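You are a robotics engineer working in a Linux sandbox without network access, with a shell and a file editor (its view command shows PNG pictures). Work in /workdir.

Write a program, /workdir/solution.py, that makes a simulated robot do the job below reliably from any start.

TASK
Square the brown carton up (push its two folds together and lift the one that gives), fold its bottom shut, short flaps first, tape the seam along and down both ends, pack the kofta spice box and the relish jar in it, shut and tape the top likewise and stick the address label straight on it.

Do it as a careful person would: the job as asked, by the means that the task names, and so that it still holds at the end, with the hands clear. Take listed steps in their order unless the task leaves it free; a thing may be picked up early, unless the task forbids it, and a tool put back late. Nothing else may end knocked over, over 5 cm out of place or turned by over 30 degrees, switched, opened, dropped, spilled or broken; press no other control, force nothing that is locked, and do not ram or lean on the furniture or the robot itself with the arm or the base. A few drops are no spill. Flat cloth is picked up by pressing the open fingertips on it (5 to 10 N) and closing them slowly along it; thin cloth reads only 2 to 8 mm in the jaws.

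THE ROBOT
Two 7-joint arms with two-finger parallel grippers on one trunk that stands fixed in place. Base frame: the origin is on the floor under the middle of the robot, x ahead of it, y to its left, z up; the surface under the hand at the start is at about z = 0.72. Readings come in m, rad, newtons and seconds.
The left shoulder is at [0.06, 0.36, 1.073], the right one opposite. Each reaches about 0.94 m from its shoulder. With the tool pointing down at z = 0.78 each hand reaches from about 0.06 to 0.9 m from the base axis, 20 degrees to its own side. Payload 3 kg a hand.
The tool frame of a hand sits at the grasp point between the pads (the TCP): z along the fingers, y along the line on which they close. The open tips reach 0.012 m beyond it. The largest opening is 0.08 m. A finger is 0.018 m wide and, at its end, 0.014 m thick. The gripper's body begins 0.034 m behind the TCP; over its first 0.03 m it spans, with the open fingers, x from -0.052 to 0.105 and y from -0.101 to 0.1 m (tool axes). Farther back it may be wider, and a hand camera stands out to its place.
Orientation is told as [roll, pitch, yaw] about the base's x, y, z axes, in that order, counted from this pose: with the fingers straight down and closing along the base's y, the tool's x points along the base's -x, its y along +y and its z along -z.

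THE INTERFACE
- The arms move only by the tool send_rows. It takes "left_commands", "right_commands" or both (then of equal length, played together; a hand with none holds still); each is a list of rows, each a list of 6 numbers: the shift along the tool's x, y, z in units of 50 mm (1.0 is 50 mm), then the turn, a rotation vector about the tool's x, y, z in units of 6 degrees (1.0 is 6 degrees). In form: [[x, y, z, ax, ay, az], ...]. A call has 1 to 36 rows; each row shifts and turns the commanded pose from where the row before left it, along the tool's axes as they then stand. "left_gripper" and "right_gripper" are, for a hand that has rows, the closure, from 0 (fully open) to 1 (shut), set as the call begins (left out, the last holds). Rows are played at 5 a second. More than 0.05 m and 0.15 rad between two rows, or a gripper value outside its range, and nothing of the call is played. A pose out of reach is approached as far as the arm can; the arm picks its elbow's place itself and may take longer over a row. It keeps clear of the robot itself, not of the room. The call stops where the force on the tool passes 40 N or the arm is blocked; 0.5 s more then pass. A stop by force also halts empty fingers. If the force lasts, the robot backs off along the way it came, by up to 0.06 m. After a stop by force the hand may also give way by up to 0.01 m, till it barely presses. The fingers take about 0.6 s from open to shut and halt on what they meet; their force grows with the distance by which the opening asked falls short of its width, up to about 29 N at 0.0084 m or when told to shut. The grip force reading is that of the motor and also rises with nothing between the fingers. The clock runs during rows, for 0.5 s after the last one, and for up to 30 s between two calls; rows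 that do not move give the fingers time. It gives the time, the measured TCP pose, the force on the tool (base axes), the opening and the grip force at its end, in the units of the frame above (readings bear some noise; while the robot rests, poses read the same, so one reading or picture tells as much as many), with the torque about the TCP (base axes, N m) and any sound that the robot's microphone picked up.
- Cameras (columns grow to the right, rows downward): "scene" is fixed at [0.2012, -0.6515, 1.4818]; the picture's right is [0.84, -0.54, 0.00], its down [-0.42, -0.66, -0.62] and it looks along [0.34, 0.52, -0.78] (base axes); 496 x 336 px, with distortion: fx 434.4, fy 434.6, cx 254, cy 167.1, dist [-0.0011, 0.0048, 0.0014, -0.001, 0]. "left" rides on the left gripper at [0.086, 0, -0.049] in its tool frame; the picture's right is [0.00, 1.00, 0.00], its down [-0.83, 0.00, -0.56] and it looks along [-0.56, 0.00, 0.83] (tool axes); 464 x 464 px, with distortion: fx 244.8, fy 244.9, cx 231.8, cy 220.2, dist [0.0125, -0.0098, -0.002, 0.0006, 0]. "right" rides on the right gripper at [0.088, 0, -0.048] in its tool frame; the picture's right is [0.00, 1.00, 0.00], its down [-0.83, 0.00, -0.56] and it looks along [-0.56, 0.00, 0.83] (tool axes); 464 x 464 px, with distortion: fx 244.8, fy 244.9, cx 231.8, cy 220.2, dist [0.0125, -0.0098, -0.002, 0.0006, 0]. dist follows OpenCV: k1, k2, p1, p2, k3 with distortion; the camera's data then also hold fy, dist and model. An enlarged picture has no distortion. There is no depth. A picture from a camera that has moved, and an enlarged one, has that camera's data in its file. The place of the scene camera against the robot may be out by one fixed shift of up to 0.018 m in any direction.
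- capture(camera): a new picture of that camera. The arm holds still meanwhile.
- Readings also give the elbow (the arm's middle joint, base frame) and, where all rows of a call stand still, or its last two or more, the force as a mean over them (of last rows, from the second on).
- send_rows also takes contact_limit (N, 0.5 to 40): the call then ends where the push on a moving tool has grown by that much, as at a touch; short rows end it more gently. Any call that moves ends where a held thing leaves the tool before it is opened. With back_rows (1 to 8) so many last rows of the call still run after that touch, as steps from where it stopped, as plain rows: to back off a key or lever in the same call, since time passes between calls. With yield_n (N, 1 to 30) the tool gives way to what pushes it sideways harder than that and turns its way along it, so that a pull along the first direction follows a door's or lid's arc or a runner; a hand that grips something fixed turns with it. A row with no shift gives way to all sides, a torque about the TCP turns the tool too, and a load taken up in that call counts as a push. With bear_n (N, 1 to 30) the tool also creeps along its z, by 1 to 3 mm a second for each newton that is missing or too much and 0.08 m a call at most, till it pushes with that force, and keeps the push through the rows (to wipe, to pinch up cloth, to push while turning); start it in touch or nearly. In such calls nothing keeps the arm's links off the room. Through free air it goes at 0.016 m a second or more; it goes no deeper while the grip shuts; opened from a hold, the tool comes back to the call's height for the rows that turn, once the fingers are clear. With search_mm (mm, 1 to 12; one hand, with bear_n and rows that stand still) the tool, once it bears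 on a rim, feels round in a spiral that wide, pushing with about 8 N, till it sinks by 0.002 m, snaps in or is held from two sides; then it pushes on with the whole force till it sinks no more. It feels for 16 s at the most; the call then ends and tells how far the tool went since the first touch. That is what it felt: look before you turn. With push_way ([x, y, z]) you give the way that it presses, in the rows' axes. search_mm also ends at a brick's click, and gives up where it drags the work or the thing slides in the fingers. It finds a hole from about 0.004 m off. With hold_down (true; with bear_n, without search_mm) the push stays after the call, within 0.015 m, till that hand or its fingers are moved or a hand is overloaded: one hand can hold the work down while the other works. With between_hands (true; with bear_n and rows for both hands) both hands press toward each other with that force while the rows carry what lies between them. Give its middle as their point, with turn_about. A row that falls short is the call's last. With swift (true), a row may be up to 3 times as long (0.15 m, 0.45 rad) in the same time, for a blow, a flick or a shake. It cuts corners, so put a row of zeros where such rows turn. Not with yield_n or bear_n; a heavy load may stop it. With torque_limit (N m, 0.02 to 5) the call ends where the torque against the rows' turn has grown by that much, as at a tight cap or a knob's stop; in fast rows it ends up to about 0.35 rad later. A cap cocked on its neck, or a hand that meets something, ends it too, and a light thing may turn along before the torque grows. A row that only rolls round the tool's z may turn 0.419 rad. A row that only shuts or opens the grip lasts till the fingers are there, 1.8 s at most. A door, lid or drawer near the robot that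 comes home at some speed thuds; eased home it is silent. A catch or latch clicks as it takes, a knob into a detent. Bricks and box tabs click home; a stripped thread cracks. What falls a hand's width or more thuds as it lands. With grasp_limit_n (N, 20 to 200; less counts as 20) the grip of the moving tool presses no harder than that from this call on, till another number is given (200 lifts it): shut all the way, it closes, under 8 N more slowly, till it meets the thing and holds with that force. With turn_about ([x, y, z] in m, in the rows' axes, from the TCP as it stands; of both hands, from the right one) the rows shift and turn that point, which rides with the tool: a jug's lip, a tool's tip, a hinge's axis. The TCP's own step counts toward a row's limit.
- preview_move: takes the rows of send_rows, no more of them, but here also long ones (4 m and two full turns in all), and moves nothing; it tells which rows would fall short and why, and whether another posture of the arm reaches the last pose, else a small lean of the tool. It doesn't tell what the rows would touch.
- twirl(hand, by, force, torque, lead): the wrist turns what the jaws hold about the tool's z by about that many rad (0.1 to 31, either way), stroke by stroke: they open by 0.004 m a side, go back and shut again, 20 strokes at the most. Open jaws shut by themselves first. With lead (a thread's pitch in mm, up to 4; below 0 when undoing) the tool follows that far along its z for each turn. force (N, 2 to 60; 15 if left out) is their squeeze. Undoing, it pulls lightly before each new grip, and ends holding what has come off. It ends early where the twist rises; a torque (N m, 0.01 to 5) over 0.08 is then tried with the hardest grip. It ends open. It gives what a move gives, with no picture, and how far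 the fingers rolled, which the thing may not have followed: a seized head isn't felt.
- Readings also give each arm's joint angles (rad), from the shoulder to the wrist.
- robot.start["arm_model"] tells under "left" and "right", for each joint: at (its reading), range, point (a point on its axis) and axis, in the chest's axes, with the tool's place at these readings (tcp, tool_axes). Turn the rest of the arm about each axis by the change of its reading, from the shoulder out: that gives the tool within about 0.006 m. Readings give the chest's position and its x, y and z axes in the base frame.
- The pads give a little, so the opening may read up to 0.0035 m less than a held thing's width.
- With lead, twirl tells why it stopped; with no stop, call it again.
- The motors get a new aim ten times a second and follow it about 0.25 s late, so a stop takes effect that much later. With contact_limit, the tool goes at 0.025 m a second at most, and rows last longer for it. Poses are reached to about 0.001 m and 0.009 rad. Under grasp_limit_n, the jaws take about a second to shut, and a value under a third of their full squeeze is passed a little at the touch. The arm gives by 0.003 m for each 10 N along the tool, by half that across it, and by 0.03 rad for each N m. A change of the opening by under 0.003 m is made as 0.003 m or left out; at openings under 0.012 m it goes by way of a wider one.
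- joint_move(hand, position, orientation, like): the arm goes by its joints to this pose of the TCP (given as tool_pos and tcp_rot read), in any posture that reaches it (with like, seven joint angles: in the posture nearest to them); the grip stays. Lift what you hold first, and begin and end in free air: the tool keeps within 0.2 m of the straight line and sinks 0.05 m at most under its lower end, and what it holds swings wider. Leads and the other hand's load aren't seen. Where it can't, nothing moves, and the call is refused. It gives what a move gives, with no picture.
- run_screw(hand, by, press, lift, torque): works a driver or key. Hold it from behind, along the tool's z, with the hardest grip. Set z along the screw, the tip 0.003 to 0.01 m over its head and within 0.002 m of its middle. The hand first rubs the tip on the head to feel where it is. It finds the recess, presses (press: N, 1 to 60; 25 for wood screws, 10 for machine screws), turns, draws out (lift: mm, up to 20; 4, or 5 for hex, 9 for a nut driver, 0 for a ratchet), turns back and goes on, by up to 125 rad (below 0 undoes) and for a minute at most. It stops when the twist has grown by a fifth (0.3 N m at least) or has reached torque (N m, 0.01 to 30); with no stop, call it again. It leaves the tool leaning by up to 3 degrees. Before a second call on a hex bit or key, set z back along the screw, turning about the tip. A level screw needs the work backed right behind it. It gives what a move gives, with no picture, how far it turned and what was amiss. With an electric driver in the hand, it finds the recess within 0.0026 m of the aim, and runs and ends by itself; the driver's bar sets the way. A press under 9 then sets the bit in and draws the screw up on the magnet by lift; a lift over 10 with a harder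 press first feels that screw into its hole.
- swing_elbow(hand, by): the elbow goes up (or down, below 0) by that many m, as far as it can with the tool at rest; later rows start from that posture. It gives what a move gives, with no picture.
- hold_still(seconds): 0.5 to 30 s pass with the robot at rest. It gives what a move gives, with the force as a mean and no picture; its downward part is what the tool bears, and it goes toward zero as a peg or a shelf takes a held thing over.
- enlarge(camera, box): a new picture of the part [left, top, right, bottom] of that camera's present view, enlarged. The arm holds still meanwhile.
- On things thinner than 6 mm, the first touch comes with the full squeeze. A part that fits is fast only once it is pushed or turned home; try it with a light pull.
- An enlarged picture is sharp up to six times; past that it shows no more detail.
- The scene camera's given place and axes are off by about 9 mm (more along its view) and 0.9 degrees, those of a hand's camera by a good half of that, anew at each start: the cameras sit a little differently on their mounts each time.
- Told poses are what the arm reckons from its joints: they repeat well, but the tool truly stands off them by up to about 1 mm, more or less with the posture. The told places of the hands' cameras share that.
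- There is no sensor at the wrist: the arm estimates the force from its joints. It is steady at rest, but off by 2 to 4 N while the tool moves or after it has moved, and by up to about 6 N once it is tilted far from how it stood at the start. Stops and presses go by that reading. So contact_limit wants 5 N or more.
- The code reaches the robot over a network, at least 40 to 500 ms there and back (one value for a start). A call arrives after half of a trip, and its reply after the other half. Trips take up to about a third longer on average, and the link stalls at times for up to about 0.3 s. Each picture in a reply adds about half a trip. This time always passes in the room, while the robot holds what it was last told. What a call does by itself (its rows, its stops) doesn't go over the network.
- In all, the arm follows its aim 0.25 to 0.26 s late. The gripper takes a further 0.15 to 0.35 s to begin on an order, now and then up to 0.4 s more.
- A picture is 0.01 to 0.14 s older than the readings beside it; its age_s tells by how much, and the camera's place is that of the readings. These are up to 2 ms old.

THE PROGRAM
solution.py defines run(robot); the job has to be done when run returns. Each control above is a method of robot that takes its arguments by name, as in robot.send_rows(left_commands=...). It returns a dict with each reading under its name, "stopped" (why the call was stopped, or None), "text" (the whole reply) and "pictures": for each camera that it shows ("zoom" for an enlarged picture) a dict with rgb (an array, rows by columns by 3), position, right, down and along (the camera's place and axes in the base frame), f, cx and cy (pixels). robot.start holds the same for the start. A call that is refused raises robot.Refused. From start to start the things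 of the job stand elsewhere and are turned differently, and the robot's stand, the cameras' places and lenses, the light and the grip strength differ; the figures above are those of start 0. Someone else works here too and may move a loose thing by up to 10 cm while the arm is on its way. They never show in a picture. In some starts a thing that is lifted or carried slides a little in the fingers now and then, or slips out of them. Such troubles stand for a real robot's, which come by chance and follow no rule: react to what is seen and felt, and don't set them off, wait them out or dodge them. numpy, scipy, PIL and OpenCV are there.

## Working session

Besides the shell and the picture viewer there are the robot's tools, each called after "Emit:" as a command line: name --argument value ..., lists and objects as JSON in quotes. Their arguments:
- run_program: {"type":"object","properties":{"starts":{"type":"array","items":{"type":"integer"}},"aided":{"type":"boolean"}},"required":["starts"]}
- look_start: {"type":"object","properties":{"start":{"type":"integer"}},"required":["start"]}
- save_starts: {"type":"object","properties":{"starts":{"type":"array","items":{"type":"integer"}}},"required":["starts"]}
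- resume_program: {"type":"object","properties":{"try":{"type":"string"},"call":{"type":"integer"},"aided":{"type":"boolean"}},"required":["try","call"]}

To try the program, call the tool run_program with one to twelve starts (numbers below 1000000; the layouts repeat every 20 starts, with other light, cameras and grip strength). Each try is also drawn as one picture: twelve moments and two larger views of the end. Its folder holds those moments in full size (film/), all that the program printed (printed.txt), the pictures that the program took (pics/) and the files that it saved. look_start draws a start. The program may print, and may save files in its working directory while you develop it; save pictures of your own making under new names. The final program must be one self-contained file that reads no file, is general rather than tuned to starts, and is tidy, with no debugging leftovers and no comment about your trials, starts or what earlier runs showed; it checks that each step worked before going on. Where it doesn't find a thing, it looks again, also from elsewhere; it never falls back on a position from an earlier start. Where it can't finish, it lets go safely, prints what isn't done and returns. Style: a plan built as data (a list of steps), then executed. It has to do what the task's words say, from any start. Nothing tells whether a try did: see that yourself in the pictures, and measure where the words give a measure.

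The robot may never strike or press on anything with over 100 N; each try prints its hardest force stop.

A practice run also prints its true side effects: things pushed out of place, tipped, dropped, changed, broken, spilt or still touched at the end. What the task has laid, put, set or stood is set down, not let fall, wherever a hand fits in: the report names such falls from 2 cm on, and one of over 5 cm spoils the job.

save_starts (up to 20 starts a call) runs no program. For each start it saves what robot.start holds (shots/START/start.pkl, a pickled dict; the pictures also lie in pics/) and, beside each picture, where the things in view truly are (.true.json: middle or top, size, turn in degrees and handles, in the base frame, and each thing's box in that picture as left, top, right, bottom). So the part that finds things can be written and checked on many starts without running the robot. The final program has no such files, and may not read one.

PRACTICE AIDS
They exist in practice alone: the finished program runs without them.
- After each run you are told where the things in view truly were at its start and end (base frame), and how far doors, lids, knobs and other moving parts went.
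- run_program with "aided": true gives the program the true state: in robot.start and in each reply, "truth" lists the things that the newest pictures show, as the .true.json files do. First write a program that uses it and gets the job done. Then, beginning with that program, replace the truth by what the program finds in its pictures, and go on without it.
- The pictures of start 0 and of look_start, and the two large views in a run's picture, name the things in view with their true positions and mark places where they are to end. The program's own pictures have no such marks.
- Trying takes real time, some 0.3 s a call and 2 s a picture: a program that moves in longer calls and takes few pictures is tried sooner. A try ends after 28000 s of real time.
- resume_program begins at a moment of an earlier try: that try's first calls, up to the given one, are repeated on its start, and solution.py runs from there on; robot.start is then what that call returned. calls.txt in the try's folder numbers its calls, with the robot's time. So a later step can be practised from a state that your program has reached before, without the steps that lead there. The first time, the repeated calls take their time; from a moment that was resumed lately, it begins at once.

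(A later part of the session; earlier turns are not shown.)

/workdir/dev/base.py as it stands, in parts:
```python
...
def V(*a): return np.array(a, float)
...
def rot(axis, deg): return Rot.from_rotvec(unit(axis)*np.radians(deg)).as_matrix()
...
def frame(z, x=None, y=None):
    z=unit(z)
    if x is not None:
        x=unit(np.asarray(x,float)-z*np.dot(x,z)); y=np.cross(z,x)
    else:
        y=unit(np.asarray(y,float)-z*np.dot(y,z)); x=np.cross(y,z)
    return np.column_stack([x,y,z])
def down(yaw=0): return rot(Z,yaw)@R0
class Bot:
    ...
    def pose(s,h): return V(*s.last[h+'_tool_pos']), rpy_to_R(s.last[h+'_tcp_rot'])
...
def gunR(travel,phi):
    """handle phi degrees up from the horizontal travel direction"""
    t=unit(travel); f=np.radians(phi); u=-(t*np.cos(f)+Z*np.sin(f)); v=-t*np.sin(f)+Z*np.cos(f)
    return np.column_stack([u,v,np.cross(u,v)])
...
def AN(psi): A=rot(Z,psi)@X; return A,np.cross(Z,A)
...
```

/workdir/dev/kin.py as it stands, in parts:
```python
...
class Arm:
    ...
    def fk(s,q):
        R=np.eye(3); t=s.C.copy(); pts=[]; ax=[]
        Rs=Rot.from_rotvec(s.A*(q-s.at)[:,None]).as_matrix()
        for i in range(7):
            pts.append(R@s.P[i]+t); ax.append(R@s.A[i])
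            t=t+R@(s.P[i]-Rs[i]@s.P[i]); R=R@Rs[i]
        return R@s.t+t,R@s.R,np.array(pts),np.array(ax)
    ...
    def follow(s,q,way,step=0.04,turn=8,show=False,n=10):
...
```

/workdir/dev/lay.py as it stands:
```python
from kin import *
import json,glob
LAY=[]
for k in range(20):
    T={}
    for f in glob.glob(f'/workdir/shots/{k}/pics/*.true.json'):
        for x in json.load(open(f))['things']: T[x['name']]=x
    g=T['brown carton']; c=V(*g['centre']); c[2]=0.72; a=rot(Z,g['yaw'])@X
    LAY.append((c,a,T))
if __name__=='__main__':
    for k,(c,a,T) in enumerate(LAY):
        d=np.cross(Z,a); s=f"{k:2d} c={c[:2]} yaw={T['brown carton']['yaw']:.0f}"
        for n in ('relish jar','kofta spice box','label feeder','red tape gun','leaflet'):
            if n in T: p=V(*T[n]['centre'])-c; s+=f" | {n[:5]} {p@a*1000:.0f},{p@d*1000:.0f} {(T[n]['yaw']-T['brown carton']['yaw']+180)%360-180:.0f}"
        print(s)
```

View /workdir/start0/pics/000_scene.png

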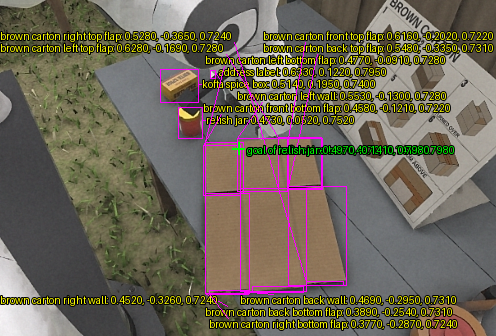

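```bash
cd /workdir/dev; cat > t1.py <<'E'
from lay import *
for k,(c,a,T) in enumerate(LAY):
    m=c+a*0.075
    s=f"{k:2d} mid {m[0]*1000:.0f},{m[1]*1000:.0f} y{T['brown carton']['yaw']:.0f}"
    for n in ('relish jar','kofta spice box','label feeder','red tape gun','leaflet'):
        if n in T: p=V(*T[n]['centre']); s+=f" |{n[:3]} {p[0]*1000:.0f},{p[1]*1000:.0f} {T[n]['yaw']:.0f}"
    print(s)
print(LAY[1][2].keys()); 
for n in ('relish jar','kofta spice box','label feeder','address label','leaflet'): print(LAY[1][2][n])
E
python t1.py; cat ortho.py o2.py; cat ../runs/052_start0/printed.txt | tail -5
```

```text
 0 mid 503,-228 y-117 |rel 473,52 155 |kof 514,195 -170
 1 mid 550,-250 y-90 |rel 414,169 52 |kof 508,160 68 |lab 671,80 -90 |lea 899,-250 -90
 2 mid 491,-229 y-107 |rel 461,50 -33 |kof 416,185 -137 |lab 634,93 -112 |lea 842,-198 -91
 3 mid 522,-202 y-120 |rel 464,93 173 |kof 331,99 -86 |lab 621,130 -90 |red 464,-556 10
 4 mid 519,-326 y-70 |rel 503,-29 -13 |kof 499,92 28 |lab 678,12 -65 |red 518,-606 13
 5 mid 492,-122 y-110 |rel 537,155 51 |kof 519,266 -146 |lab 702,126 -95 |lea 893,-73 -89
 6 mid 600,-200 y-90 |rel 496,27 95 |kof 475,192 3 |lab 721,130 -90
 7 mid 494,-290 y-86 |rel 400,-21 126 |kof 405,80 60 |lab 613,-25 -92
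 8 mid 487,-202 y-108 |rel 530,296 -72 |kof 389,166 -67 |lab 569,106 -83 |red 494,-498 8 |lea 820,-134 -88
 9 mid 561,-290 y-96 |rel 611,164 -70 |kof 600,-3 -99 |lab 748,47 -79
10 mid 600,-300 y-90 |rel 597,71 86 |kof 516,37 -58 |lab 721,30 -90
11 mid 388,-139 y-103 |rel 445,141 89 |kof 323,306 113 |lea 761,-238 -94
12 mid 544,-317 y-95 |rel 740,-98 -22 |kof 523,51 -19 |lab 763,34 -68
13 mid 526,-139 y-65 |rel 373,120 -113 |kof 466,274 -163 |lab 611,158 -69 |red 542,-510 13 |lea 845,-209 -88
14 mid 616,-300 y-87 |rel 450,-75 142 |kof 494,128 -80 |lea 869,-417 -89
15 mid 572,-243 y-93 |rel 470,-24 -12 |kof 606,58 -25 |lab 784,24 -94 |red 656,-683 28 |lea 961,-272 -87
16 mid 604,-180 y-78 |rel 594,116 -63 |kof 590,289 -69 |lab 831,137 -84 |red 703,-489 34
17 mid 518,-203 y-87 |rel 393,45 -58 |kof 600,199 -64 |lab 620,66 -88 |red 491,-500 10 |lea 800,-184 -88
18 mid 717,-236 y-90 |rel 521,-3 -79 |kof 486,114 127 |lab 683,125 -70
19 mid 552,-303 y-103 |rel 437,-8 -149 |kof 466,147 -28 |lab 668,96 -83
dict_keys(['brown carton', 'kofta spice box', 'brown carton inside', 'relish jar', 'address label', 'brown carton back wall', 'brown carton left wall', 'brown carton back top flap', 'brown carton front top flap', 'brown carton left top flap', 'brown carton back bottom flap', 'brown carton front bottom flap', 'label feeder', 'brown carton left bottom flap', 'brown carton right bottom flap', 'leaflet'])
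{'name': 'relish jar', 'centre': [0.414, 0.169, 0.752], 'size': [0.052, 0.052, 0.064], 'yaw': 52.0, 'tilt': 0, 'foot_top_z': [0.72, 0.784], 'box': [227, -8, 287, 67]}
{'name': 'kofta spice box', 'centre': [0.508, 0.16, 0.74], 'size': [0.085, 0.045, 0.04], 'yaw': 68.0, 'tilt': 0, 'foot_top_z': [0.72, 0.76], 'box': [201, 96, 284, 167]}
{'name': 'label feeder', 'centre': [0.671, 0.08, 0.757], 'size': [0.12, 0.118, 0.075], 'yaw': -90.0, 'tilt': 0, 'foot_top_z': [0.72, 0.795], 'box': [134, 203, 227, 288]}
{'name': 'address label', 'centre': [0.645, 0.08, 0.795], 'size': [0.076, 0.114, 0.0], 'yaw': -90.0, 'tilt': 0, 'foot_top_z': [0.794, 0.796], 'box': [144, 211, 211, 277]}
{'name': 'leaflet', 'centre': [0.899, -0.25, 0.853], 'size': [0.42, 0.193, 0.265], 'yaw': -90.0, 'tilt': 0, 'foot_top_z': [0.72, 0.985], 'box': [-20, 283, 152, 437]}
from base import *
def ortho(p, origin, ex, ey, xr, yr, res=0.0005):
    xs=np.arange(xr[0],xr[1],res); ys=np.arange(yr[1],yr[0],-res)
    G=origin+xs[None,:,None]*ex+ys[:,None,None]*ey
    uv=project(p,G.reshape(-1,3)).reshape(len(ys),len(xs),2).astype(np.float32)
    return cv2.remap(p['rgb'],uv[...,0],uv[...,1],cv2.INTER_CUBIC)
def grid(im,xr,yr,res,step=0.01):
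    im=im.copy()
    for x in np.arange(np.ceil(xr[0]/step)*step,xr[1],step):
        u=int(round((x-xr[0])/res)); im[::4,min(u,im.shape[1]-1)]=(0,255,255)
        if round(x/step)%2==0: cv2.putText(im,f'{x*1000:.0f}',(u+2,12),0,0.4,(255,255,0),1)
    for y in np.arange(np.ceil(yr[0]/step)*step,yr[1],step):
        v=int(round((yr[1]-y)/res)); im[min(v,im.shape[0]-1),::4]=(0,255,255)
        cv2.putText(im,f'{y*1000:.0f}',(2,v-2),0,0.4,(255,255,0),1)
    return im
from lay import *
def ortho(p,x0,x1,y0,y1,res,z=0.72):
    xs=np.arange(x1,x0,-res); ys=np.arange(y1,y0,-res)
    G=np.stack(np.meshgrid(xs,ys,indexing='ij'),-1).reshape(-1,2); G=np.c_[G,np.full(len(G),z)]
    uv=project(p,G).astype(np.float32); zz=(G-p['position'])@p['along']; uv[zz<0.01]=-1
    uv=uv.reshape(len(xs),len(ys),2)
    return cv2.remap(p['rgb'],uv[...,0],uv[...,1],cv2.INTER_LINEAR)
ims=[]
for k in range(20):
    s=pickle.load(open(f'/workdir/shots/{k}/start.pkl','rb')); res=0.004
    im=None
    for cam in ('scene','right','left'):
        p=s['pictures'][cam]; p={**p,**{n:V(*p[n]) for n in('position','right','down','along')}}
        o=ortho(p,0.1,1.05,-0.8,0.45,res)
        if cam!='scene':
            m=p['rgb'].copy(); m[:]=255; m[285:]=0; o2=ortho({**p,'rgb':m},0.1,1.05,-0.8,0.45,res)[...,0]>200
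            im[o2]=o[o2]
        else: im=o
    im=im.copy()
    px=lambda P:(int((0.45-P[1])/res),int((1.05-P[0])/res))
    for x in np.arange(0.2,1.01,0.2): cv2.line(im,px((x,0.45)),px((x,0.42)),(255,255,0))
    cv2.line(im,px((0.1,0)),px((0.15,0)),(255,255,0))
    for n,t in LAY[k][2].items():
        if 'size' in t and 'centre' in t and n!='brown carton':
            R=rot(Z,t['yaw']); c=V(*t['centre']); h=V(*t['size'])/2
            cv2.polylines(im,[np.array([px(c+R@V(i*h[0],j*h[1],0)) for i,j in((1,1),(1,-1),(-1,-1),(-1,1))])],True,(255,0,255))
    cv2.putText(im,str(k),(5,20),0,0.7,(0,255,255),2); ims.append(im)
Image.fromarray(np.vstack([np.hstack(ims[i*5:i*5+5]) for i in range(4)])).save('/workdir/m0.png')
```

```bash
cd /workdir/dev; python o2.py; python -c "
from PIL import Image; print(Image.open('/workdir/m0.png').size)"
```

```text
(1565, 952)
```

View /workdir/m0.png

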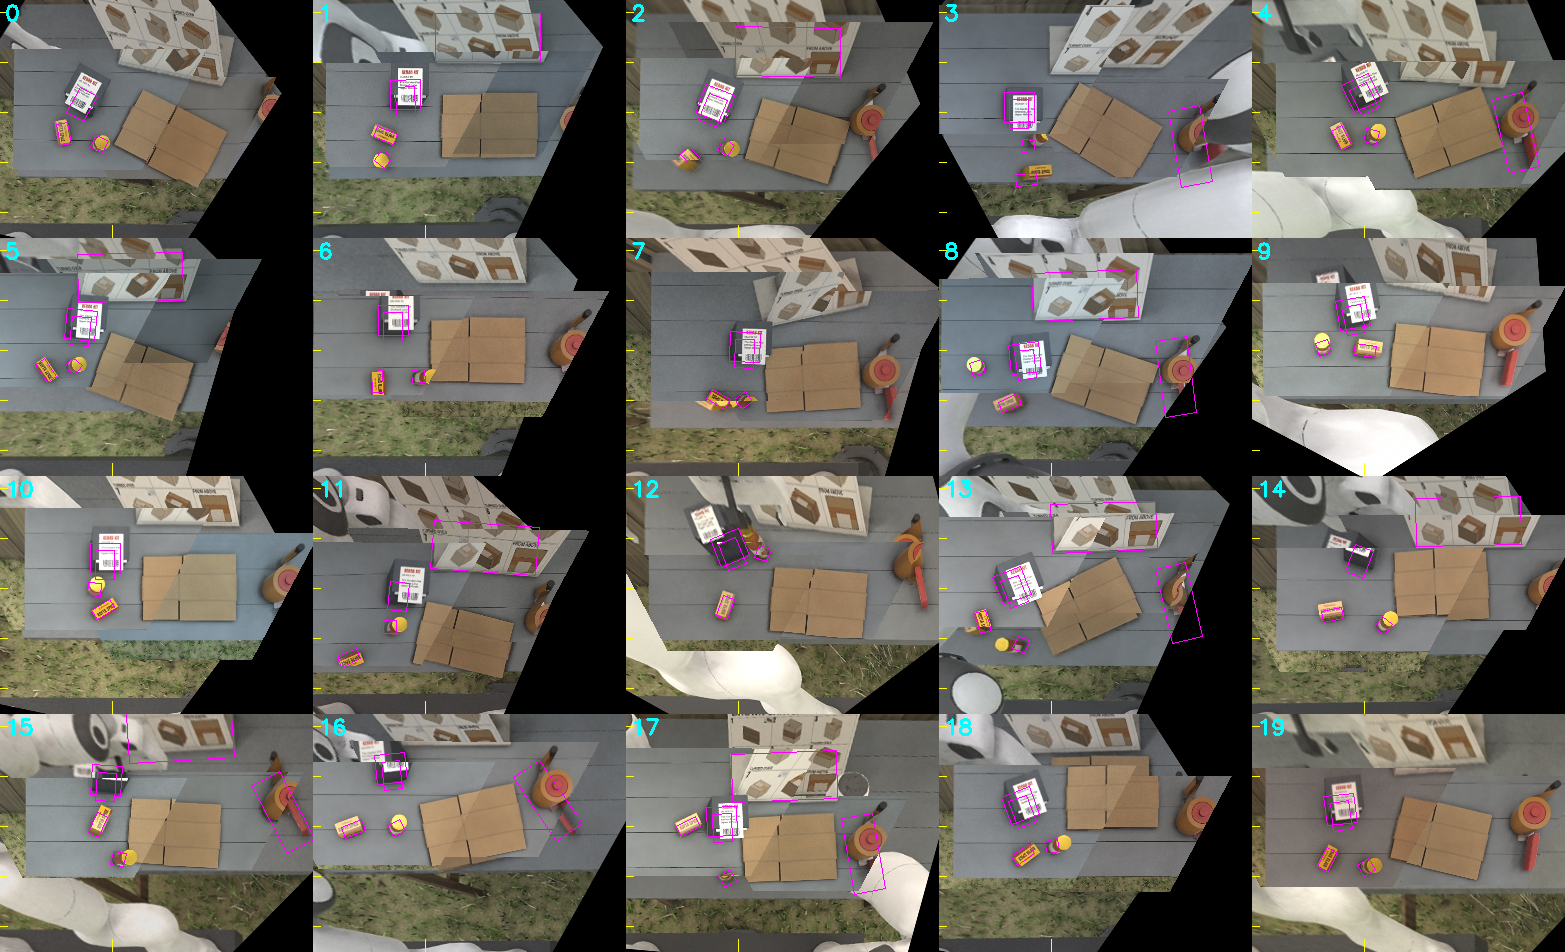

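```bash
cd /workdir/dev; cat > k7.py <<'E'
from kin import *
import sys
L,Rr=Arm('left'),Arm('right')
GUN=(V(-0.1715,-0.033,-0.002),np.diag([-1.,1,-1]))
def G(C,A,a,z,phi):
    R=gunR(-A,phi)@GUN[1].T; return C+A*a+Z*z-R@GUN[0],R
def lean_hand(out,tilt,cam):
    t=np.radians(tilt); return frame(-Z*np.cos(t)-out*np.sin(t),x=out*cam)
def yawway(p0,y0,p1,y1):
    n=int(abs(y1-y0)//60)+1
    return [(p0+(p1-p0)*k/n,down(y0+(y1-y0)*k/n)) for k in range(1,n+1)]
def run(Cx,Cy,psi,H):
    C=V(Cx,Cy,H); A,N=AN(psi); out={}
    pl,pr=L.fk(L.q0)[0],Rr.fk(Rr.q0)[0]
    def tip(e,r,z,R): return (C+e*r+Z*z-R@V(0,0,0.012),R)
    def seq(arm,p0,yaw,way):
        q,_,_=arm.follow(arm.q0,yawway(p0,0,way[0][0]+Z*0.1,yaw),step=0.08,turn=15,n=12)
        q,w,e=arm.follow(q,way,step=0.05,turn=12,n=12); return q,(w[0],w[1],int(e*1000))
    R=lean_hand(A,55,-1); ql,out['shL']=seq(L,pl,psi,[tip(A,0.14,0.06,R),tip(A,0.085,-0.02,R)])
    R=lean_hand(A,55,1); ql2,out['shL2']=seq(L,pl,psi-180,[tip(A,0.14,0.06,R),tip(A,0.085,-0.02,R)])
    R=lean_hand(-A,55,1); qr,out['shR']=seq(Rr,pr,psi,[tip(-A,0.14,0.06,R),tip(-A,0.085,-0.02,R)])
    PL,PR=L.fk(ql)[2],Rr.fk(qr)[2]; d1=min(np.linalg.norm(PL[4]-PR[3]),np.linalg.norm(PL[3]-PR[4]))
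    ql,out['loL']=seq(L,pl,psi-90,[tip(N,0.03,0,lean_hand(N,12,1)),tip(N,0.09,0.076,lean_hand(N,25,1)),tip(N,0.035,0,lean_hand(N,38,1))])
    qr,out['loR']=seq(Rr,pr,psi+90,[tip(-N,0.09,0.076,lean_hand(-N,25,1)),tip(-N,0.035,0,lean_hand(-N,38,1))])
    ql,out['hoL']=seq(L,pl,psi,[tip(-A,0.085,0,down(psi))])
    q,_,_=Rr.follow(Rr.q0,[(V(0.5,-0.55,1.0),down()),G(C,A,0.0,0.12,50)],step=0.08,turn=15,n=12)
    qr,w1,e1=Rr.follow(q,[G(C,A,0.145,0.05,95),G(C,A,0.12,-0.045,95)],n=12)
    PL,PR=L.fk(ql)[2],Rr.fk(qr)[2]; d2=min(np.linalg.norm(PL[4]-PR[3]),np.linalg.norm(PL[3]-PR[4])); far=PR[4:,0].max()-Cx
    qr,w2,e2=Rr.follow(qr,[G(C,A,0.12,0.02,90),G(C,A,0.09,0.01,50),G(C,A,-0.112,0.01,30),G(C,A,-0.13,-0.045,30)],n=12)
    out['t0']=(w1[0],w1[1],int(e1*1000)); out['t1']=(w2[0],w2[1],int(e2*1000))
    print(f'{Cx} {Cy} psi{psi} H{H}',' '.join(f'{k}:{v[0]:.2f}j{v[1]}'+(f'!{v[2]}' if v[2]>1 else '') for k,v in out.items()),f'd {d1:.2f} {d2:.2f} far {far:.2f}')
for Cx in (0.44,0.52,0.61):
  for psi in (20,35,50,65):
    for H in (0.897,0.822):
        run(Cx,-0.2,psi,H)
E
time python k7.py
```

```text
0.44 -0.2 psi20 H0.897 shL:0.26j4!22 shL2:0.01j4!22 shR:0.00j4!74 loL:0.40j6 loR:0.50j4 hoL:0.58j7 t0:0.53j4 t1:0.06j4 d 0.45 0.29 far 0.19
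0.44 -0.2 psi20 H0.822 shL:0.13j2!22 shL2:0.12j2!21 shR:0.00j4!62 loL:0.26j6 loR:0.45j4 hoL:0.59j7 t0:0.49j4 t1:0.10j4 d 0.50 0.32 far 0.19
0.44 -0.2 psi35 H0.897 shL:0.80j7 shL2:0.81j2 shR:0.00j2!102 loL:0.34j6 loR:0.62j4 hoL:0.34j7 t0:0.74j4 t1:0.33j4 d 0.58 0.25 far 0.20
0.44 -0.2 psi35 H0.822 shL:0.72j2 shL2:0.67j2 shR:0.00j4!50 loL:0.18j6 loR:0.55j4 hoL:0.36j7 t0:0.70j4 t1:0.36j4 d 0.58 0.27 far 0.21
0.44 -0.2 psi50 H0.897 shL:0.58j7 shL2:0.99j2 shR:0.00j4!59 loL:0.37j7 loR:0.73j4 hoL:0.12j7 t0:0.79j6 t1:0.61j4 d 0.60 0.21 far 0.22
0.44 -0.2 psi50 H0.822 shL:0.62j7 shL2:0.82j2 shR:0.00j4!39 loL:0.19j6 loR:0.64j4 hoL:0.14j7 t0:0.89j2 t1:0.63j4 d 0.74 0.23 far 0.23
0.44 -0.2 psi65 H0.897 shL:0.33j7 shL2:1.01j4 shR:0.00j4 loL:0.31j7 loR:0.81j4 hoL:0.05j7 t0:0.65j6 t1:0.87j6 d 0.66 0.17 far 0.23
0.44 -0.2 psi65 H0.822 shL:0.38j7 shL2:0.94j2 shR:0.00j4 loL:0.19j7 loR:0.71j4 hoL:0.06j7 t0:0.77j6 t1:0.90j2 d 0.55 0.19 far 0.23
0.52 -0.2 psi20 H0.897 shL:0.21j4!86 shL2:0.33j2!85 shR:0.00j4!8 loL:0.53j6 loR:0.76j4 hoL:0.70j7 t0:0.78j4 t1:0.25j4 d 0.39 0.27 far 0.19
0.52 -0.2 psi20 H0.822 shL:0.20j2!86 shL2:0.20j2!86 shR:0.00j4!31 loL:0.40j6 loR:0.71j4 hoL:0.71j7 t0:0.75j4 t1:0.31j4 d 0.41 0.29 far 0.19
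0.52 -0.2 psi35 H0.897 shL:0.28j4!15 shL2:0.29j4!14 shR:0.00j4 loL:0.43j6 loR:0.90j4 hoL:0.47j7 t0:0.85j2 t1:0.55j4 d 0.52 0.22 far 0.20
0.52 -0.2 psi35 H0.822 shL:0.27j2!14 shL2:0.26j2!14 shR:0.00j4!53 loL:0.30j6 loR:0.81j4 hoL:0.49j7 t0:0.72j2 t1:0.58j4 d 0.56 0.23 far 0.20
0.52 -0.2 psi50 H0.897 shL:0.65j7 shL2:0.80j2 shR:0.03j4 loL:0.50j6 loR:1.00j4 hoL:0.24j7 t0:0.73j2 t1:0.80j2 d 0.58 0.16 far 0.22
0.52 -0.2 psi50 H0.822 shL:0.68j7 shL2:0.66j2 shR:0.07j4 loL:0.33j6 loR:0.91j4 hoL:0.26j7 t0:0.60j2 t1:0.69j2 d 0.61 0.17 far 0.22
0.52 -0.2 psi65 H0.897 shL:0.42j7 shL2:0.97j2 shR:0.25j4 loL:0.60j7 loR:0.99j7 hoL:0.07j7 t0:0.58j4 t1:0.69j2 d 0.65 0.11 far 0.22
0.52 -0.2 psi65 H0.822 shL:0.47j7 shL2:0.80j2 shR:0.25j4 loL:0.52j6 loR:0.99j4 hoL:0.09j7 t0:0.47j2 t1:0.58j2 d 0.62 0.11 far 0.23
0.61 -0.2 psi20 H0.897 shL:0.40j2!154 shL2:0.37j2!156 shR:0.00j4!56 loL:0.69j6 loR:1.08j4 hoL:0.82j7 t0:0.33j4 t1:0.50j4 d 0.53 0.24 far 0.19
0.61 -0.2 psi20 H0.822 shL:0.26j2!155 shL2:0.23j2!146 shR:0.00j6!89 loL:0.59j6 loR:1.03j4 hoL:0.79j2 t0:0.33j4 t1:0.55j4 d 0.50 0.23 far 0.19
0.61 -0.2 psi35 H0.897 shL:0.37j2!96 shL2:0.28j2!95 shR:0.21j4 loL:0.56j6 loR:1.19j2 hoL:0.59j7 t0:0.15j2!35 t1:0.00j4!250 d 0.53 0.20 far 0.18
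0.61 -0.2 psi35 H0.822 shL:0.16j2!94 shL2:0.27j2!95 shR:0.25j4 loL:0.45j6 loR:1.05j2 hoL:0.61j7 t0:0.08j2!36 t1:0.00j4!238 d 0.51 0.19 far 0.17
0.61 -0.2 psi50 H0.897 shL:0.26j4!14 shL2:0.25j4!14 shR:0.35j4 loL:0.56j6 loR:1.09j2 hoL:0.06j4 t0:0.13j2!64 t1:0.00j4!160 d 0.56 0.17 far 0.16
0.61 -0.2 psi50 H0.822 shL:0.22j2!16 shL2:0.18j2!15 shR:0.38j4 loL:0.44j6 loR:0.95j2 hoL:0.36j7 t0:0.09j2!65 t1:0.11j2!34 d 0.58 0.15 far 0.16
0.61 -0.2 psi65 H0.897 shL:0.49j7 shL2:0.75j2 shR:0.54j4 loL:0.70j6 loR:0.98j2 hoL:0.08j7!12 t0:0.12j2!76 t1:0.15j2!53 d 0.64 0.16 far 0.15
0.61 -0.2 psi65 H0.822 shL:0.53j7 shL2:0.61j2 shR:0.54j4 loL:0.56j6 loR:0.86j2 hoL:0.08j7!12 t0:0.10j2!79 t1:0.00j4!64 d 0.64 0.15 far 0.15
real	0m24.644s
user	0m17.503s
sys	0m0.181s
```

```bash
cd /workdir/dev; cat > k8.py <<'E'
from kin import *
import itertools
L,Rr=Arm('left'),Arm('right')
def yawway(p0,y0,p1,y1):
    n=int(abs(y1-y0)//60)+1
    return [(p0+(p1-p0)*k/n,down(y0+(y1-y0)*k/n)) for k in range(1,n+1)]
def sq(P,psi,side,th,beta,cam):
    A,N=AN(psi); out=side*N; u=rot(N,th)@Z; b=np.radians(beta)
    z=-out*np.cos(b)-u*np.sin(b); x=cam*(u*np.cos(b)-out*np.sin(b))
    R=frame(z,x=x); return P+out*0.078-z*0.012,R
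def run(P,psi,sg,bmid,b0=45,cam=1):
    res=[]
    for arm,side in ((L,1),(Rr,-1)):
        p0=arm.fk(arm.q0)[0]
        B=lambda t: np.interp(t,[0,90,180],[b0,bmid,-45])
        way=[sq(P,psi,side,sg*t,B(t),cam) for t in range(0,181,15)]
        x=way[0][1][:,0]; yaw=np.degrees(np.arctan2(-x[1],-x[0]))
        q,_,_=arm.follow(arm.q0,yawway(p0,0,way[0][0]+Z*0.1,yaw),step=0.08,turn=15,n=12)
        q,w,e=arm.follow(q,way,step=0.05,turn=15,n=12); res.append(f'{w[0]:.2f}j{w[1]}@{w[2]*15}'+(f'!{e*1000:.0f}' if e>0.002 else ''))
    return ' '.join(res)
if __name__=='__main__':
  for P in (V(0.5,-0.1,0.95),V(0.55,0.0,1.0)):
    for psi in (0,20):
      for sg in (1,-1):
        print(P,psi,sg,' | '.join(f'b{bm}: '+run(P,psi,sg,bm) for bm in (-30,0,30)))
E
time python k8.py
```

```text
[ 0.5  -0.1   0.95] 0 1 b-30: 0.00j5@165!22 0.00j7@105!23 | b0: 0.00j5@180!22 0.00j7@105!65 | b30: 0.00j7@90!86 0.00j7@105!151
[ 0.5  -0.1   0.95] 0 -1 b-30: 0.02j7@0 0.41j7@0 | b0: 0.02j7@0 0.41j7@0 | b30: 0.02j7@0 0.30j4@75
[ 0.5  -0.1   0.95] 20 1 b-30: 0.00j5@75!114 0.00j7@105!77 | b0: 0.00j7@105!86 0.00j7@105!258 | b30: 0.00j7@105!92 0.00j7@105!258
[ 0.5  -0.1   0.95] 20 -1 b-30: 0.10j7@0 0.74j4@15 | b0: 0.02j5@60 0.68j4@30 | b30: 0.00j5@60!85 0.55j4@75
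[0.55 0.   1.  ] 0 1 b-30: 0.00j6@180!31 0.00j6@180!31 | b0: 0.00j7@90!64 0.00j7@90!64 | b30: 0.00j7@90!88 0.00j7@90!106
[0.55 0.   1.  ] 0 -1 b-30: 0.22j7@0 0.22j7@0 | b0: 0.22j7@0 0.22j7@0 | b30: 0.22j7@0 0.22j7@0
[0.55 0.   1.  ] 20 1 b-30: 0.00j5@90!67 0.00j7@90!84 | b0: 0.00j5@165!67 0.00j7@90!157 | b30: 0.00j7@90!67 0.00j7@90!316
[0.55 0.   1.  ] 20 -1 b-30: 0.10j7@0 0.51j7@0 | b0: 0.10j7@0 0.51j7@0 | b30: 0.00j5@75!9 0.51j7@0
real	0m12.914s
user	0m10.693s
sys	0m0.162s
```

```bash
cd /workdir/dev; cat > k9.py <<'E'
from k8 import *
def run2(arm,side,C,psi0,P,psif,sg,cam,Bs,show=False):
    p0=arm.fk(arm.q0)[0]
    B=lambda t: np.interp(t,[0,60,120,180],Bs)
    f=lambda t: np.interp(t,[0,30,150,180],[0,1,1,0])
    way=[sq(V(*C,0.86),psi0,side,0,Bs[0],cam),sq(V(*C,0.93),psi0,side,0,Bs[0],cam)]
    way+=[sq(V(*C,0.93)*(1-f(t))+P*f(t),psi0*(1-f(t))+psif*f(t),side,sg*t,B(t),cam) for t in range(15,181,15)]
    way+=[sq(V(*C,0.77),psi0,side,sg*180,Bs[-1],cam)]
    x=way[0][1][:,0]; yaw=np.degrees(np.arctan2(-x[1],-x[0]))
    if side>0 and yaw>135: yaw-=360
    if side<0 and yaw<-135: yaw+=360
    q,_,_=arm.follow(arm.q0,yawway(p0,0,way[0][0]+Z*0.1,yaw),step=0.08,turn=15,n=12)
    q,w,e=arm.follow(q,way,step=0.05,turn=15,n=12,show=show); return f'{w[0]:.2f}j{w[1]}@{w[2]}'+(f'!{e*1000:.0f}' if e>0.002 else '')
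if __name__=='__main__':
  for C,psi0 in (((0.43,-0.17),40),((0.5,-0.2),32),((0.57,-0.17),20)):
    for name,arm,side in (('L',L,1),('R',Rr,-1)):
      for sg in (1,-1):
        for cam in (1,-1):
          Bs=[45,10,-20,-45] if cam==1 else [45,10,-10,-30]
          print(C,name,'sg',sg,'cam',cam,' | '.join(run2(arm,side,C,psi0,V(C[0],-0.12,0.95),pf,sg,cam,Bs) for pf in (0,15,psi0)))
E
time python k9.py
```

```text
(0.43, -0.17) L sg 1 cam 1 0.00j7@0!141 | 0.00j7@0!141 | 0.00j7@0!136
(0.43, -0.17) L sg 1 cam -1 0.00j6@0!91 | 0.00j6@0!91 | 0.00j6@0!134
(0.43, -0.17) L sg -1 cam 1 0.00j7@0!9 | 0.00j7@0!9 | 0.00j7@0!78
(0.43, -0.17) L sg -1 cam -1 0.00j6@0!21 | 0.00j6@0!64 | 0.00j6@0!116
(0.43, -0.17) R sg 1 cam 1 0.00j7@8!121 | 0.00j7@8!121 | 0.00j7@8!214
(0.43, -0.17) R sg 1 cam -1 0.26j4@11 | 0.47j4@11 | 0.54j4@0
(0.43, -0.17) R sg -1 cam 1 0.22j4@3 | 0.41j4@3 | 0.56j4@0
(0.43, -0.17) R sg -1 cam -1 0.00j7@5!197 | 0.00j7@5!197 | 0.00j7@9!197
(0.5, -0.2) L sg 1 cam 1 0.00j5@12!125 | 0.00j5@10!125 | 0.00j5@7!125
(0.5, -0.2) L sg 1 cam -1 0.00j5@14!5 | 0.00j6@8!48 | 0.00j6@4!82
(0.5, -0.2) L sg -1 cam 1 0.01j7@0 | 0.01j7@0 | 0.00j5@4!49
(0.5, -0.2) L sg -1 cam -1 0.00j6@8!14 | 0.00j6@2!28 | 0.00j6@2!153
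(0.5, -0.2) R sg 1 cam 1 0.00j7@8!123 | 0.00j7@8!123 | 0.00j7@8!244
(0.5, -0.2) R sg 1 cam -1 0.47j4@11 | 0.69j4@11 | 0.72j4@0
(0.5, -0.2) R sg -1 cam 1 0.43j4@3 | 0.63j4@3 | 0.70j4@0
(0.5, -0.2) R sg -1 cam -1 0.00j7@5!193 | 0.00j2@9!193 | 0.00j7@9!193
(0.57, -0.17) L sg 1 cam 1 0.00j5@12!78 | 0.00j5@11!78 | 0.00j5@10!78
(0.57, -0.17) L sg 1 cam -1 0.34j6@0 | 0.19j2@7 | 0.00j2@6!19
(0.57, -0.17) L sg -1 cam 1 0.13j7@0 | 0.13j7@0 | 0.13j7@0
(0.57, -0.17) L sg -1 cam -1 0.00j2@9!8 | 0.00j6@3!10 | 0.00j6@3!25
(0.57, -0.17) R sg 1 cam 1 0.00j7@8!102 | 0.00j7@7!124 | 0.00j7@7!140
(0.57, -0.17) R sg 1 cam -1 0.69j4@11 | 0.88j4@0 | 0.88j4@0
(0.57, -0.17) R sg -1 cam 1 0.65j4@3 | 0.86j4@3 | 0.88j4@0
(0.57, -0.17) R sg -1 cam -1 0.00j7@5!161 | 0.00j7@9!161 | 0.00j7@9!161
real	0m26.656s
user	0m19.630s
sys	0m0.146s
```

```bash
cd /workdir/dev; cat > k10.py <<'E'
from k8 import *
import sys
def run3(arm,side,C,psi0,P,psif,sg,cam,Bs,t0,show=False):
    p0=arm.fk(arm.q0)[0]
    B=lambda t: np.interp(t,[0,60,120,180],Bs)
    f=lambda t: np.interp(t,[0,45,135,180],[0,1,1,0])
    way=[sq(V(*C,0.86),psi0,side,sg*t0,Bs[0],cam),sq(V(*C,0.93),psi0,side,sg*t0,Bs[0],cam)]
    way+=[sq(V(*C,0.93)*(1-f(t))+P*f(t),psi0*(1-f(t))+psif*f(t),side,sg*(t+t0),B(t),cam) for t in range(15,181,15)]
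    way+=[sq(V(*C,0.78),psi0,side,sg*(180+t0),Bs[-1],cam)]
    x=way[0][1][:,0]; yaw=np.degrees(np.arctan2(-x[1],-x[0]))
    if side>0 and yaw>135: yaw-=360
    if side<0 and yaw<-135: yaw+=360
    q,_,_=arm.follow(arm.q0,yawway(p0,0,way[0][0]+Z*0.1,yaw),step=0.1,turn=20,n=12)
    q,w,e=arm.follow(q,way,step=0.06,turn=20,n=12,show=show); return f'{w[0]:.2f}j{w[1]}@{w[2]}'+(f'!{e*1000:.0f}' if e>0.002 else '')
if __name__=='__main__':
  cases=(((0.43,-0.2),35),((0.5,-0.2),28),((0.57,-0.17),20))
  for t0 in (0,20,35):
    for Bs in ([45,10,-20,-45],[35,0,-30,-55],[45,25,-10,-55]):
      for pf in (-10,10):
        print(t0,Bs,pf,' | '.join(run3(L,1,C,p0,V(0.52,-0.12,0.95),pf,-1,1,Bs,t0)+' '+run3(Rr,-1,C,p0,V(0.52,-0.12,0.95),pf,-1,1,Bs,0) for C,p0 in cases))
  run3(L,1,(0.43,-0.2),35,V(0.52,-0.12,0.95),0,-1,1,[45,10,-20,-55],20,True)
E
time python k10.py
```

```text
0 [45, 10, -20, -45] -10 0.00j7@0!6 0.38j4@4 | 0.02j7@0 0.38j4@4 | 0.10j7@0 0.38j4@4
0 [45, 10, -20, -45] 10 0.00j7@0!6 0.51j4@0 | 0.02j7@0 0.65j4@4 | 0.10j7@0 0.65j4@4
0 [35, 0, -30, -55] -10 0.00j7@0 0.45j4@4 | 0.04j7@0 0.45j4@4 | 0.13j7@0 0.45j4@4
0 [35, 0, -30, -55] 10 0.00j7@0 0.54j4@0 | 0.04j7@0 0.71j4@0 | 0.13j7@0 0.76j4@4
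0 [45, 25, -10, -55] -10 0.00j7@0!6 0.31j4@5 | 0.02j7@0 0.31j4@5 | 0.10j7@0 0.31j4@5
0 [45, 25, -10, -55] 10 0.00j7@0!6 0.51j4@0 | 0.02j7@0 0.55j4@4 | 0.10j7@0 0.55j4@4
20 [45, 10, -20, -45] -10 0.00j7@0!4 0.38j4@4 | 0.08j7@0 0.38j4@4 | 0.00j6@2!64 0.38j4@4
20 [45, 10, -20, -45] 10 0.00j7@0!14 0.51j4@0 | 0.00j5@3 0.65j4@4 | 0.00j6@2!38 0.65j4@4
20 [35, 0, -30, -55] -10 0.00j5@2 0.45j4@4 | 0.00j5@0 0.45j4@4 | 0.00j6@0!85 0.45j4@4
20 [35, 0, -30, -55] 10 0.00j5@2!16 0.54j4@0 | 0.00j5@0 0.71j4@0 | 0.00j6@0!25 0.76j4@4
20 [45, 25, -10, -55] -10 0.00j7@0!4 0.31j4@5 | 0.08j7@0 0.31j4@5 | 0.00j6@2!50 0.31j4@5
20 [45, 25, -10, -55] 10 0.00j7@0!4 0.51j4@0 | 0.00j5@4 0.55j4@4 | 0.00j6@2!54 0.55j4@4
35 [45, 10, -20, -45] -10 0.00j5@3!19 0.38j4@4 | 0.00j6@0!59 0.38j4@4 | 0.00j6@0!38 0.38j4@4
35 [45, 10, -20, -45] 10 0.00j2@3!35 0.51j4@0 | 0.00j6@0!82 0.65j4@4 | 0.00j6@0!66 0.65j4@4
35 [35, 0, -30, -55] -10 0.00j6@0!73 0.45j4@4 | 0.00j6@0!58 0.45j4@4 | 0.00j6@0!37 0.45j4@4
35 [35, 0, -30, -55] 10 0.00j6@0!88 0.54j4@0 | 0.00j6@0!77 0.71j4@0 | 0.00j6@0!44 0.76j4@4
35 [45, 25, -10, -55] -10 0.00j5@3!8 0.31j4@5 | 0.00j6@0!60 0.31j4@5 | 0.00j6@0!40 0.31j4@5
35 [45, 25, -10, -55] 10 0.00j2@3!30 0.51j4@0 | 0.00j6@0!111 0.55j4@4 | 0.00j6@0!81 0.55j4@4
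0 [ 2.55  1.59 -1.3   2.27  2.25  0.63  2.01] err 0.0 0.0 elbow [-0.16  0.12  1.04] wrist [ 0.18 -0.06  0.95]
1 [ 2.54  1.32 -1.38  2.3   2.05  0.52  1.93] err 0.0 0.0 elbow [-0.15  0.12  1.14] wrist [ 0.18 -0.06  1.03]
2 [ 2.5   1.51 -1.41  2.39  2.61  0.71  1.24] err 0.0 0.0 elbow [-0.14  0.11  1.08] wrist [ 0.22 -0.02  1.01]
3 [ 2.22  0.96 -1.37  2.47  2.86  1.    0.13] err 0.0 0.0 elbow [-0.04  0.1   1.24] wrist [0.3  0.05 1.05]
4 [ 1.89  1.06 -1.32  2.45  2.77  1.63 -0.14] err 0.0 0.0 elbow [0.05 0.06 1.21] wrist [0.39 0.14 1.03]
5 [ 1.73  1.03 -1.25  2.41  2.73  1.84 -0.47] err 0.0 0.0 elbow [0.09 0.07 1.21] wrist [0.41 0.16 1.01]
6 [ 1.63  1.07 -1.23  2.34  2.67  2.01 -0.73] err 0.0 0.0 elbow [0.12 0.07 1.2 ] wrist [0.44 0.17 1.  ]
7 [ 1.58  1.13 -1.25  2.27  2.58  2.12 -0.98] err 0.0 0.0 elbow [0.14 0.06 1.18] wrist [0.47 0.18 1.01]
8 [ 1.56  1.18 -1.32  2.21  2.48  2.16 -1.22] err 0.0 0.0 elbow [0.14 0.06 1.17] wrist [0.49 0.18 1.03]
9 [ 1.59  1.23 -1.4   2.17  2.37  2.13 -1.45] err 0.0 0.0 elbow [0.13 0.06 1.17] wrist [0.49 0.17 1.06]
10 [ 1.66  1.27 -1.49  2.16  2.26  2.05 -1.65] err 0.0 0.0 elbow [0.11 0.05 1.16] wrist [0.49 0.15 1.09]
11 [ 2.05  1.29 -1.56  2.36  2.28  1.62 -1.65] err 0.0 0.0 elbow [-0.01  0.05  1.16] wrist [0.38 0.08 1.1 ]
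12 [ 2.37  1.3  -1.53  2.38  2.18  1.06 -1.48] err 0.0 0.0 elbow [-0.1   0.09  1.15] wrist [0.27 0.   1.08]
13 [ 2.52  1.28 -1.42  2.28  1.7   0.61 -0.95] err 0.0 0.0 elbow [-0.14  0.11  1.15] wrist [ 0.19 -0.07  1.05]
14 [ 2.27  1.27 -1.02  2.09  2.06  0.31 -1.23] err 0.0 0.0 elbow [-0.09  0.07  1.13] wrist [ 0.19 -0.09  0.9 ]
real	0m25.075s
user	0m17.660s
sys	0m0.154s
```

```bash
cd /workdir/dev; cat > coll.py <<'E'
from base import *
# hand boxes in the tool frame: (xlo,xhi,ylo,yhi,hlo,hhi) mm
HB=[(-20,20,-102,102,34,105),(-52,-20,-17,17,45,80),(20,78,-16,16,62,100),(78,115,-16,16,50,83),(-44,44,-44,44,105,200)]
def boxpts(b,n=0.008):
    lo=V(b[0],b[2],-b[5])/1000; hi=V(b[1],b[3],-b[4])/1000
    g=[np.linspace(l,h,int(np.ceil((h-l)/n))+1) for l,h in zip(lo,hi)]
    P=np.stack(np.meshgrid(*g,indexing='ij'),-1).reshape(-1,3)
    return P[(np.isclose(P,lo)|np.isclose(P,hi)).sum(1)>=1]
HP=np.vstack([boxpts(b,0.005) for b in HB])
def sdf(P,c,R,h):
    q=np.abs((P-c)@R)-h; return np.linalg.norm(np.maximum(q,0),axis=1)+np.minimum(q.max(1),0)
def handpts(pose): return pose[0]+HP@pose[1].T
def hand_sdf(P,pose):
    p,R=pose; d=9
    for b in HB:
        lo=V(b[0],b[2],-b[5])/1000; hi=V(b[1],b[3],-b[4])/1000
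        d=min(d,sdf(P,p+R@(lo+hi)/2,R,(hi-lo)/2).min())
    return d
def lean_hand(out,tilt,eta=0):
    return rot(np.cross(Z,out),tilt)@frame(-Z,x=rot(Z,eta)@out)
def tip_on(P,n,R,half=V(0.009,0.014)):
    l=R.T@(-n); return P-R@V(*(half*np.clip(l[:2]*8,-1,1)),0.012),R
def on_flap(h,out,th,r,R):
    t=np.radians(th); e=-np.sin(t)*out+np.cos(t)*Z; n=np.cos(t)*out+np.sin(t)*Z
    return tip_on(h+e*r+n*0.002,n,R)
if __name__=='__main__':
    flaps=[(V(0,s*0.0768,0.04),np.eye(3),V(0.11,0.002,0.042)) for s in(1,-1)]
    for mirror in (1,-1):
      for tau in (15,22,30):
        for eta in (50,56,62,68):
          s=f'm{mirror} tau{tau} eta{eta}:'
          for off in ((0,0.008) if mirror==1 else (0,0.01,0.02)):
            w=9;hh=9
            for th,r in ((45,0.045),(70,0.035),(90,0.03),(105,0.03),(120,0.03)):
                l=on_flap(V(0.1115,-off,0),X,th,r,lean_hand(X,tau,eta)); rr=on_flap(V(-0.1115,mirror*off,0),-X,th,r,lean_hand(-X,tau,eta*mirror))
                P=handpts(l); w=min(w,*[sdf(P,*f).min() for f in flaps]); hh=min(hh,hand_sdf(P,rr))
            s+=f'  off{off*1000:.0f}: flap {w*1000:.0f} hand {hh*1000:.0f}'
          print(s)
E
python coll.py
```

```text
m1 tau15 eta50:  off0: flap -2 hand 36  off8: flap -0 hand 27
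m1 tau15 eta56:  off0: flap 1 hand 25  off8: flap 6 hand 25
m1 tau15 eta62:  off0: flap -1 hand 26  off8: flap -1 hand 19
m1 tau15 eta68:  off0: flap -2 hand 15  off8: flap -1 hand 0
m1 tau22 eta50:  off0: flap -2 hand 51  off8: flap -0 hand 45
m1 tau22 eta56:  off0: flap 1 hand 44  off8: flap 9 hand 44
m1 tau22 eta62:  off0: flap 0 hand 41  off8: flap 4 hand 27
m1 tau22 eta68:  off0: flap -1 hand 22  off8: flap -1 hand 7
m1 tau30 eta50:  off0: flap -2 hand 70  off8: flap -0 hand 66
m1 tau30 eta56:  off0: flap 1 hand 66  off8: flap 9 hand 61
m1 tau30 eta62:  off0: flap 7 hand 53  off8: flap 8 hand 40
m1 tau30 eta68:  off0: flap 0 hand 32  off8: flap 1 hand 17
m-1 tau15 eta50:  off0: flap -2 hand -10  off10: flap 2 hand -10  off20: flap 2 hand -10
m-1 tau15 eta56:  off0: flap 1 hand -15  off10: flap 7 hand -15  off20: flap 1 hand -15
m-1 tau15 eta62:  off0: flap -1 hand -18  off10: flap -0 hand -18  off20: flap -1 hand -18
m-1 tau15 eta68:  off0: flap -2 hand -20  off10: flap -2 hand -20  off20: flap -2 hand -20
m-1 tau22 eta50:  off0: flap -2 hand -1  off10: flap 2 hand -1  off20: flap 5 hand -1
m-1 tau22 eta56:  off0: flap 1 hand -4  off10: flap 11 hand -4  off20: flap 3 hand -4
m-1 tau22 eta62:  off0: flap 0 hand -8  off10: flap 5 hand -8  off20: flap -0 hand -8
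m-1 tau22 eta68:  off0: flap -1 hand -10  off10: flap -1 hand -10  off20: flap -1 hand -10
m-1 tau30 eta50:  off0: flap -2 hand 19  off10: flap 2 hand 19  off20: flap 3 hand 19
m-1 tau30 eta56:  off0: flap 1 hand 12  off10: flap 11 hand 12  off20: flap 2 hand 12
m-1 tau30 eta62:  off0: flap 7 hand 6  off10: flap 9 hand 6  off20: flap -0 hand 6
m-1 tau30 eta68:  off0: flap 0 hand 2  off10: flap 2 hand 2  off20: flap -1 hand 2
```

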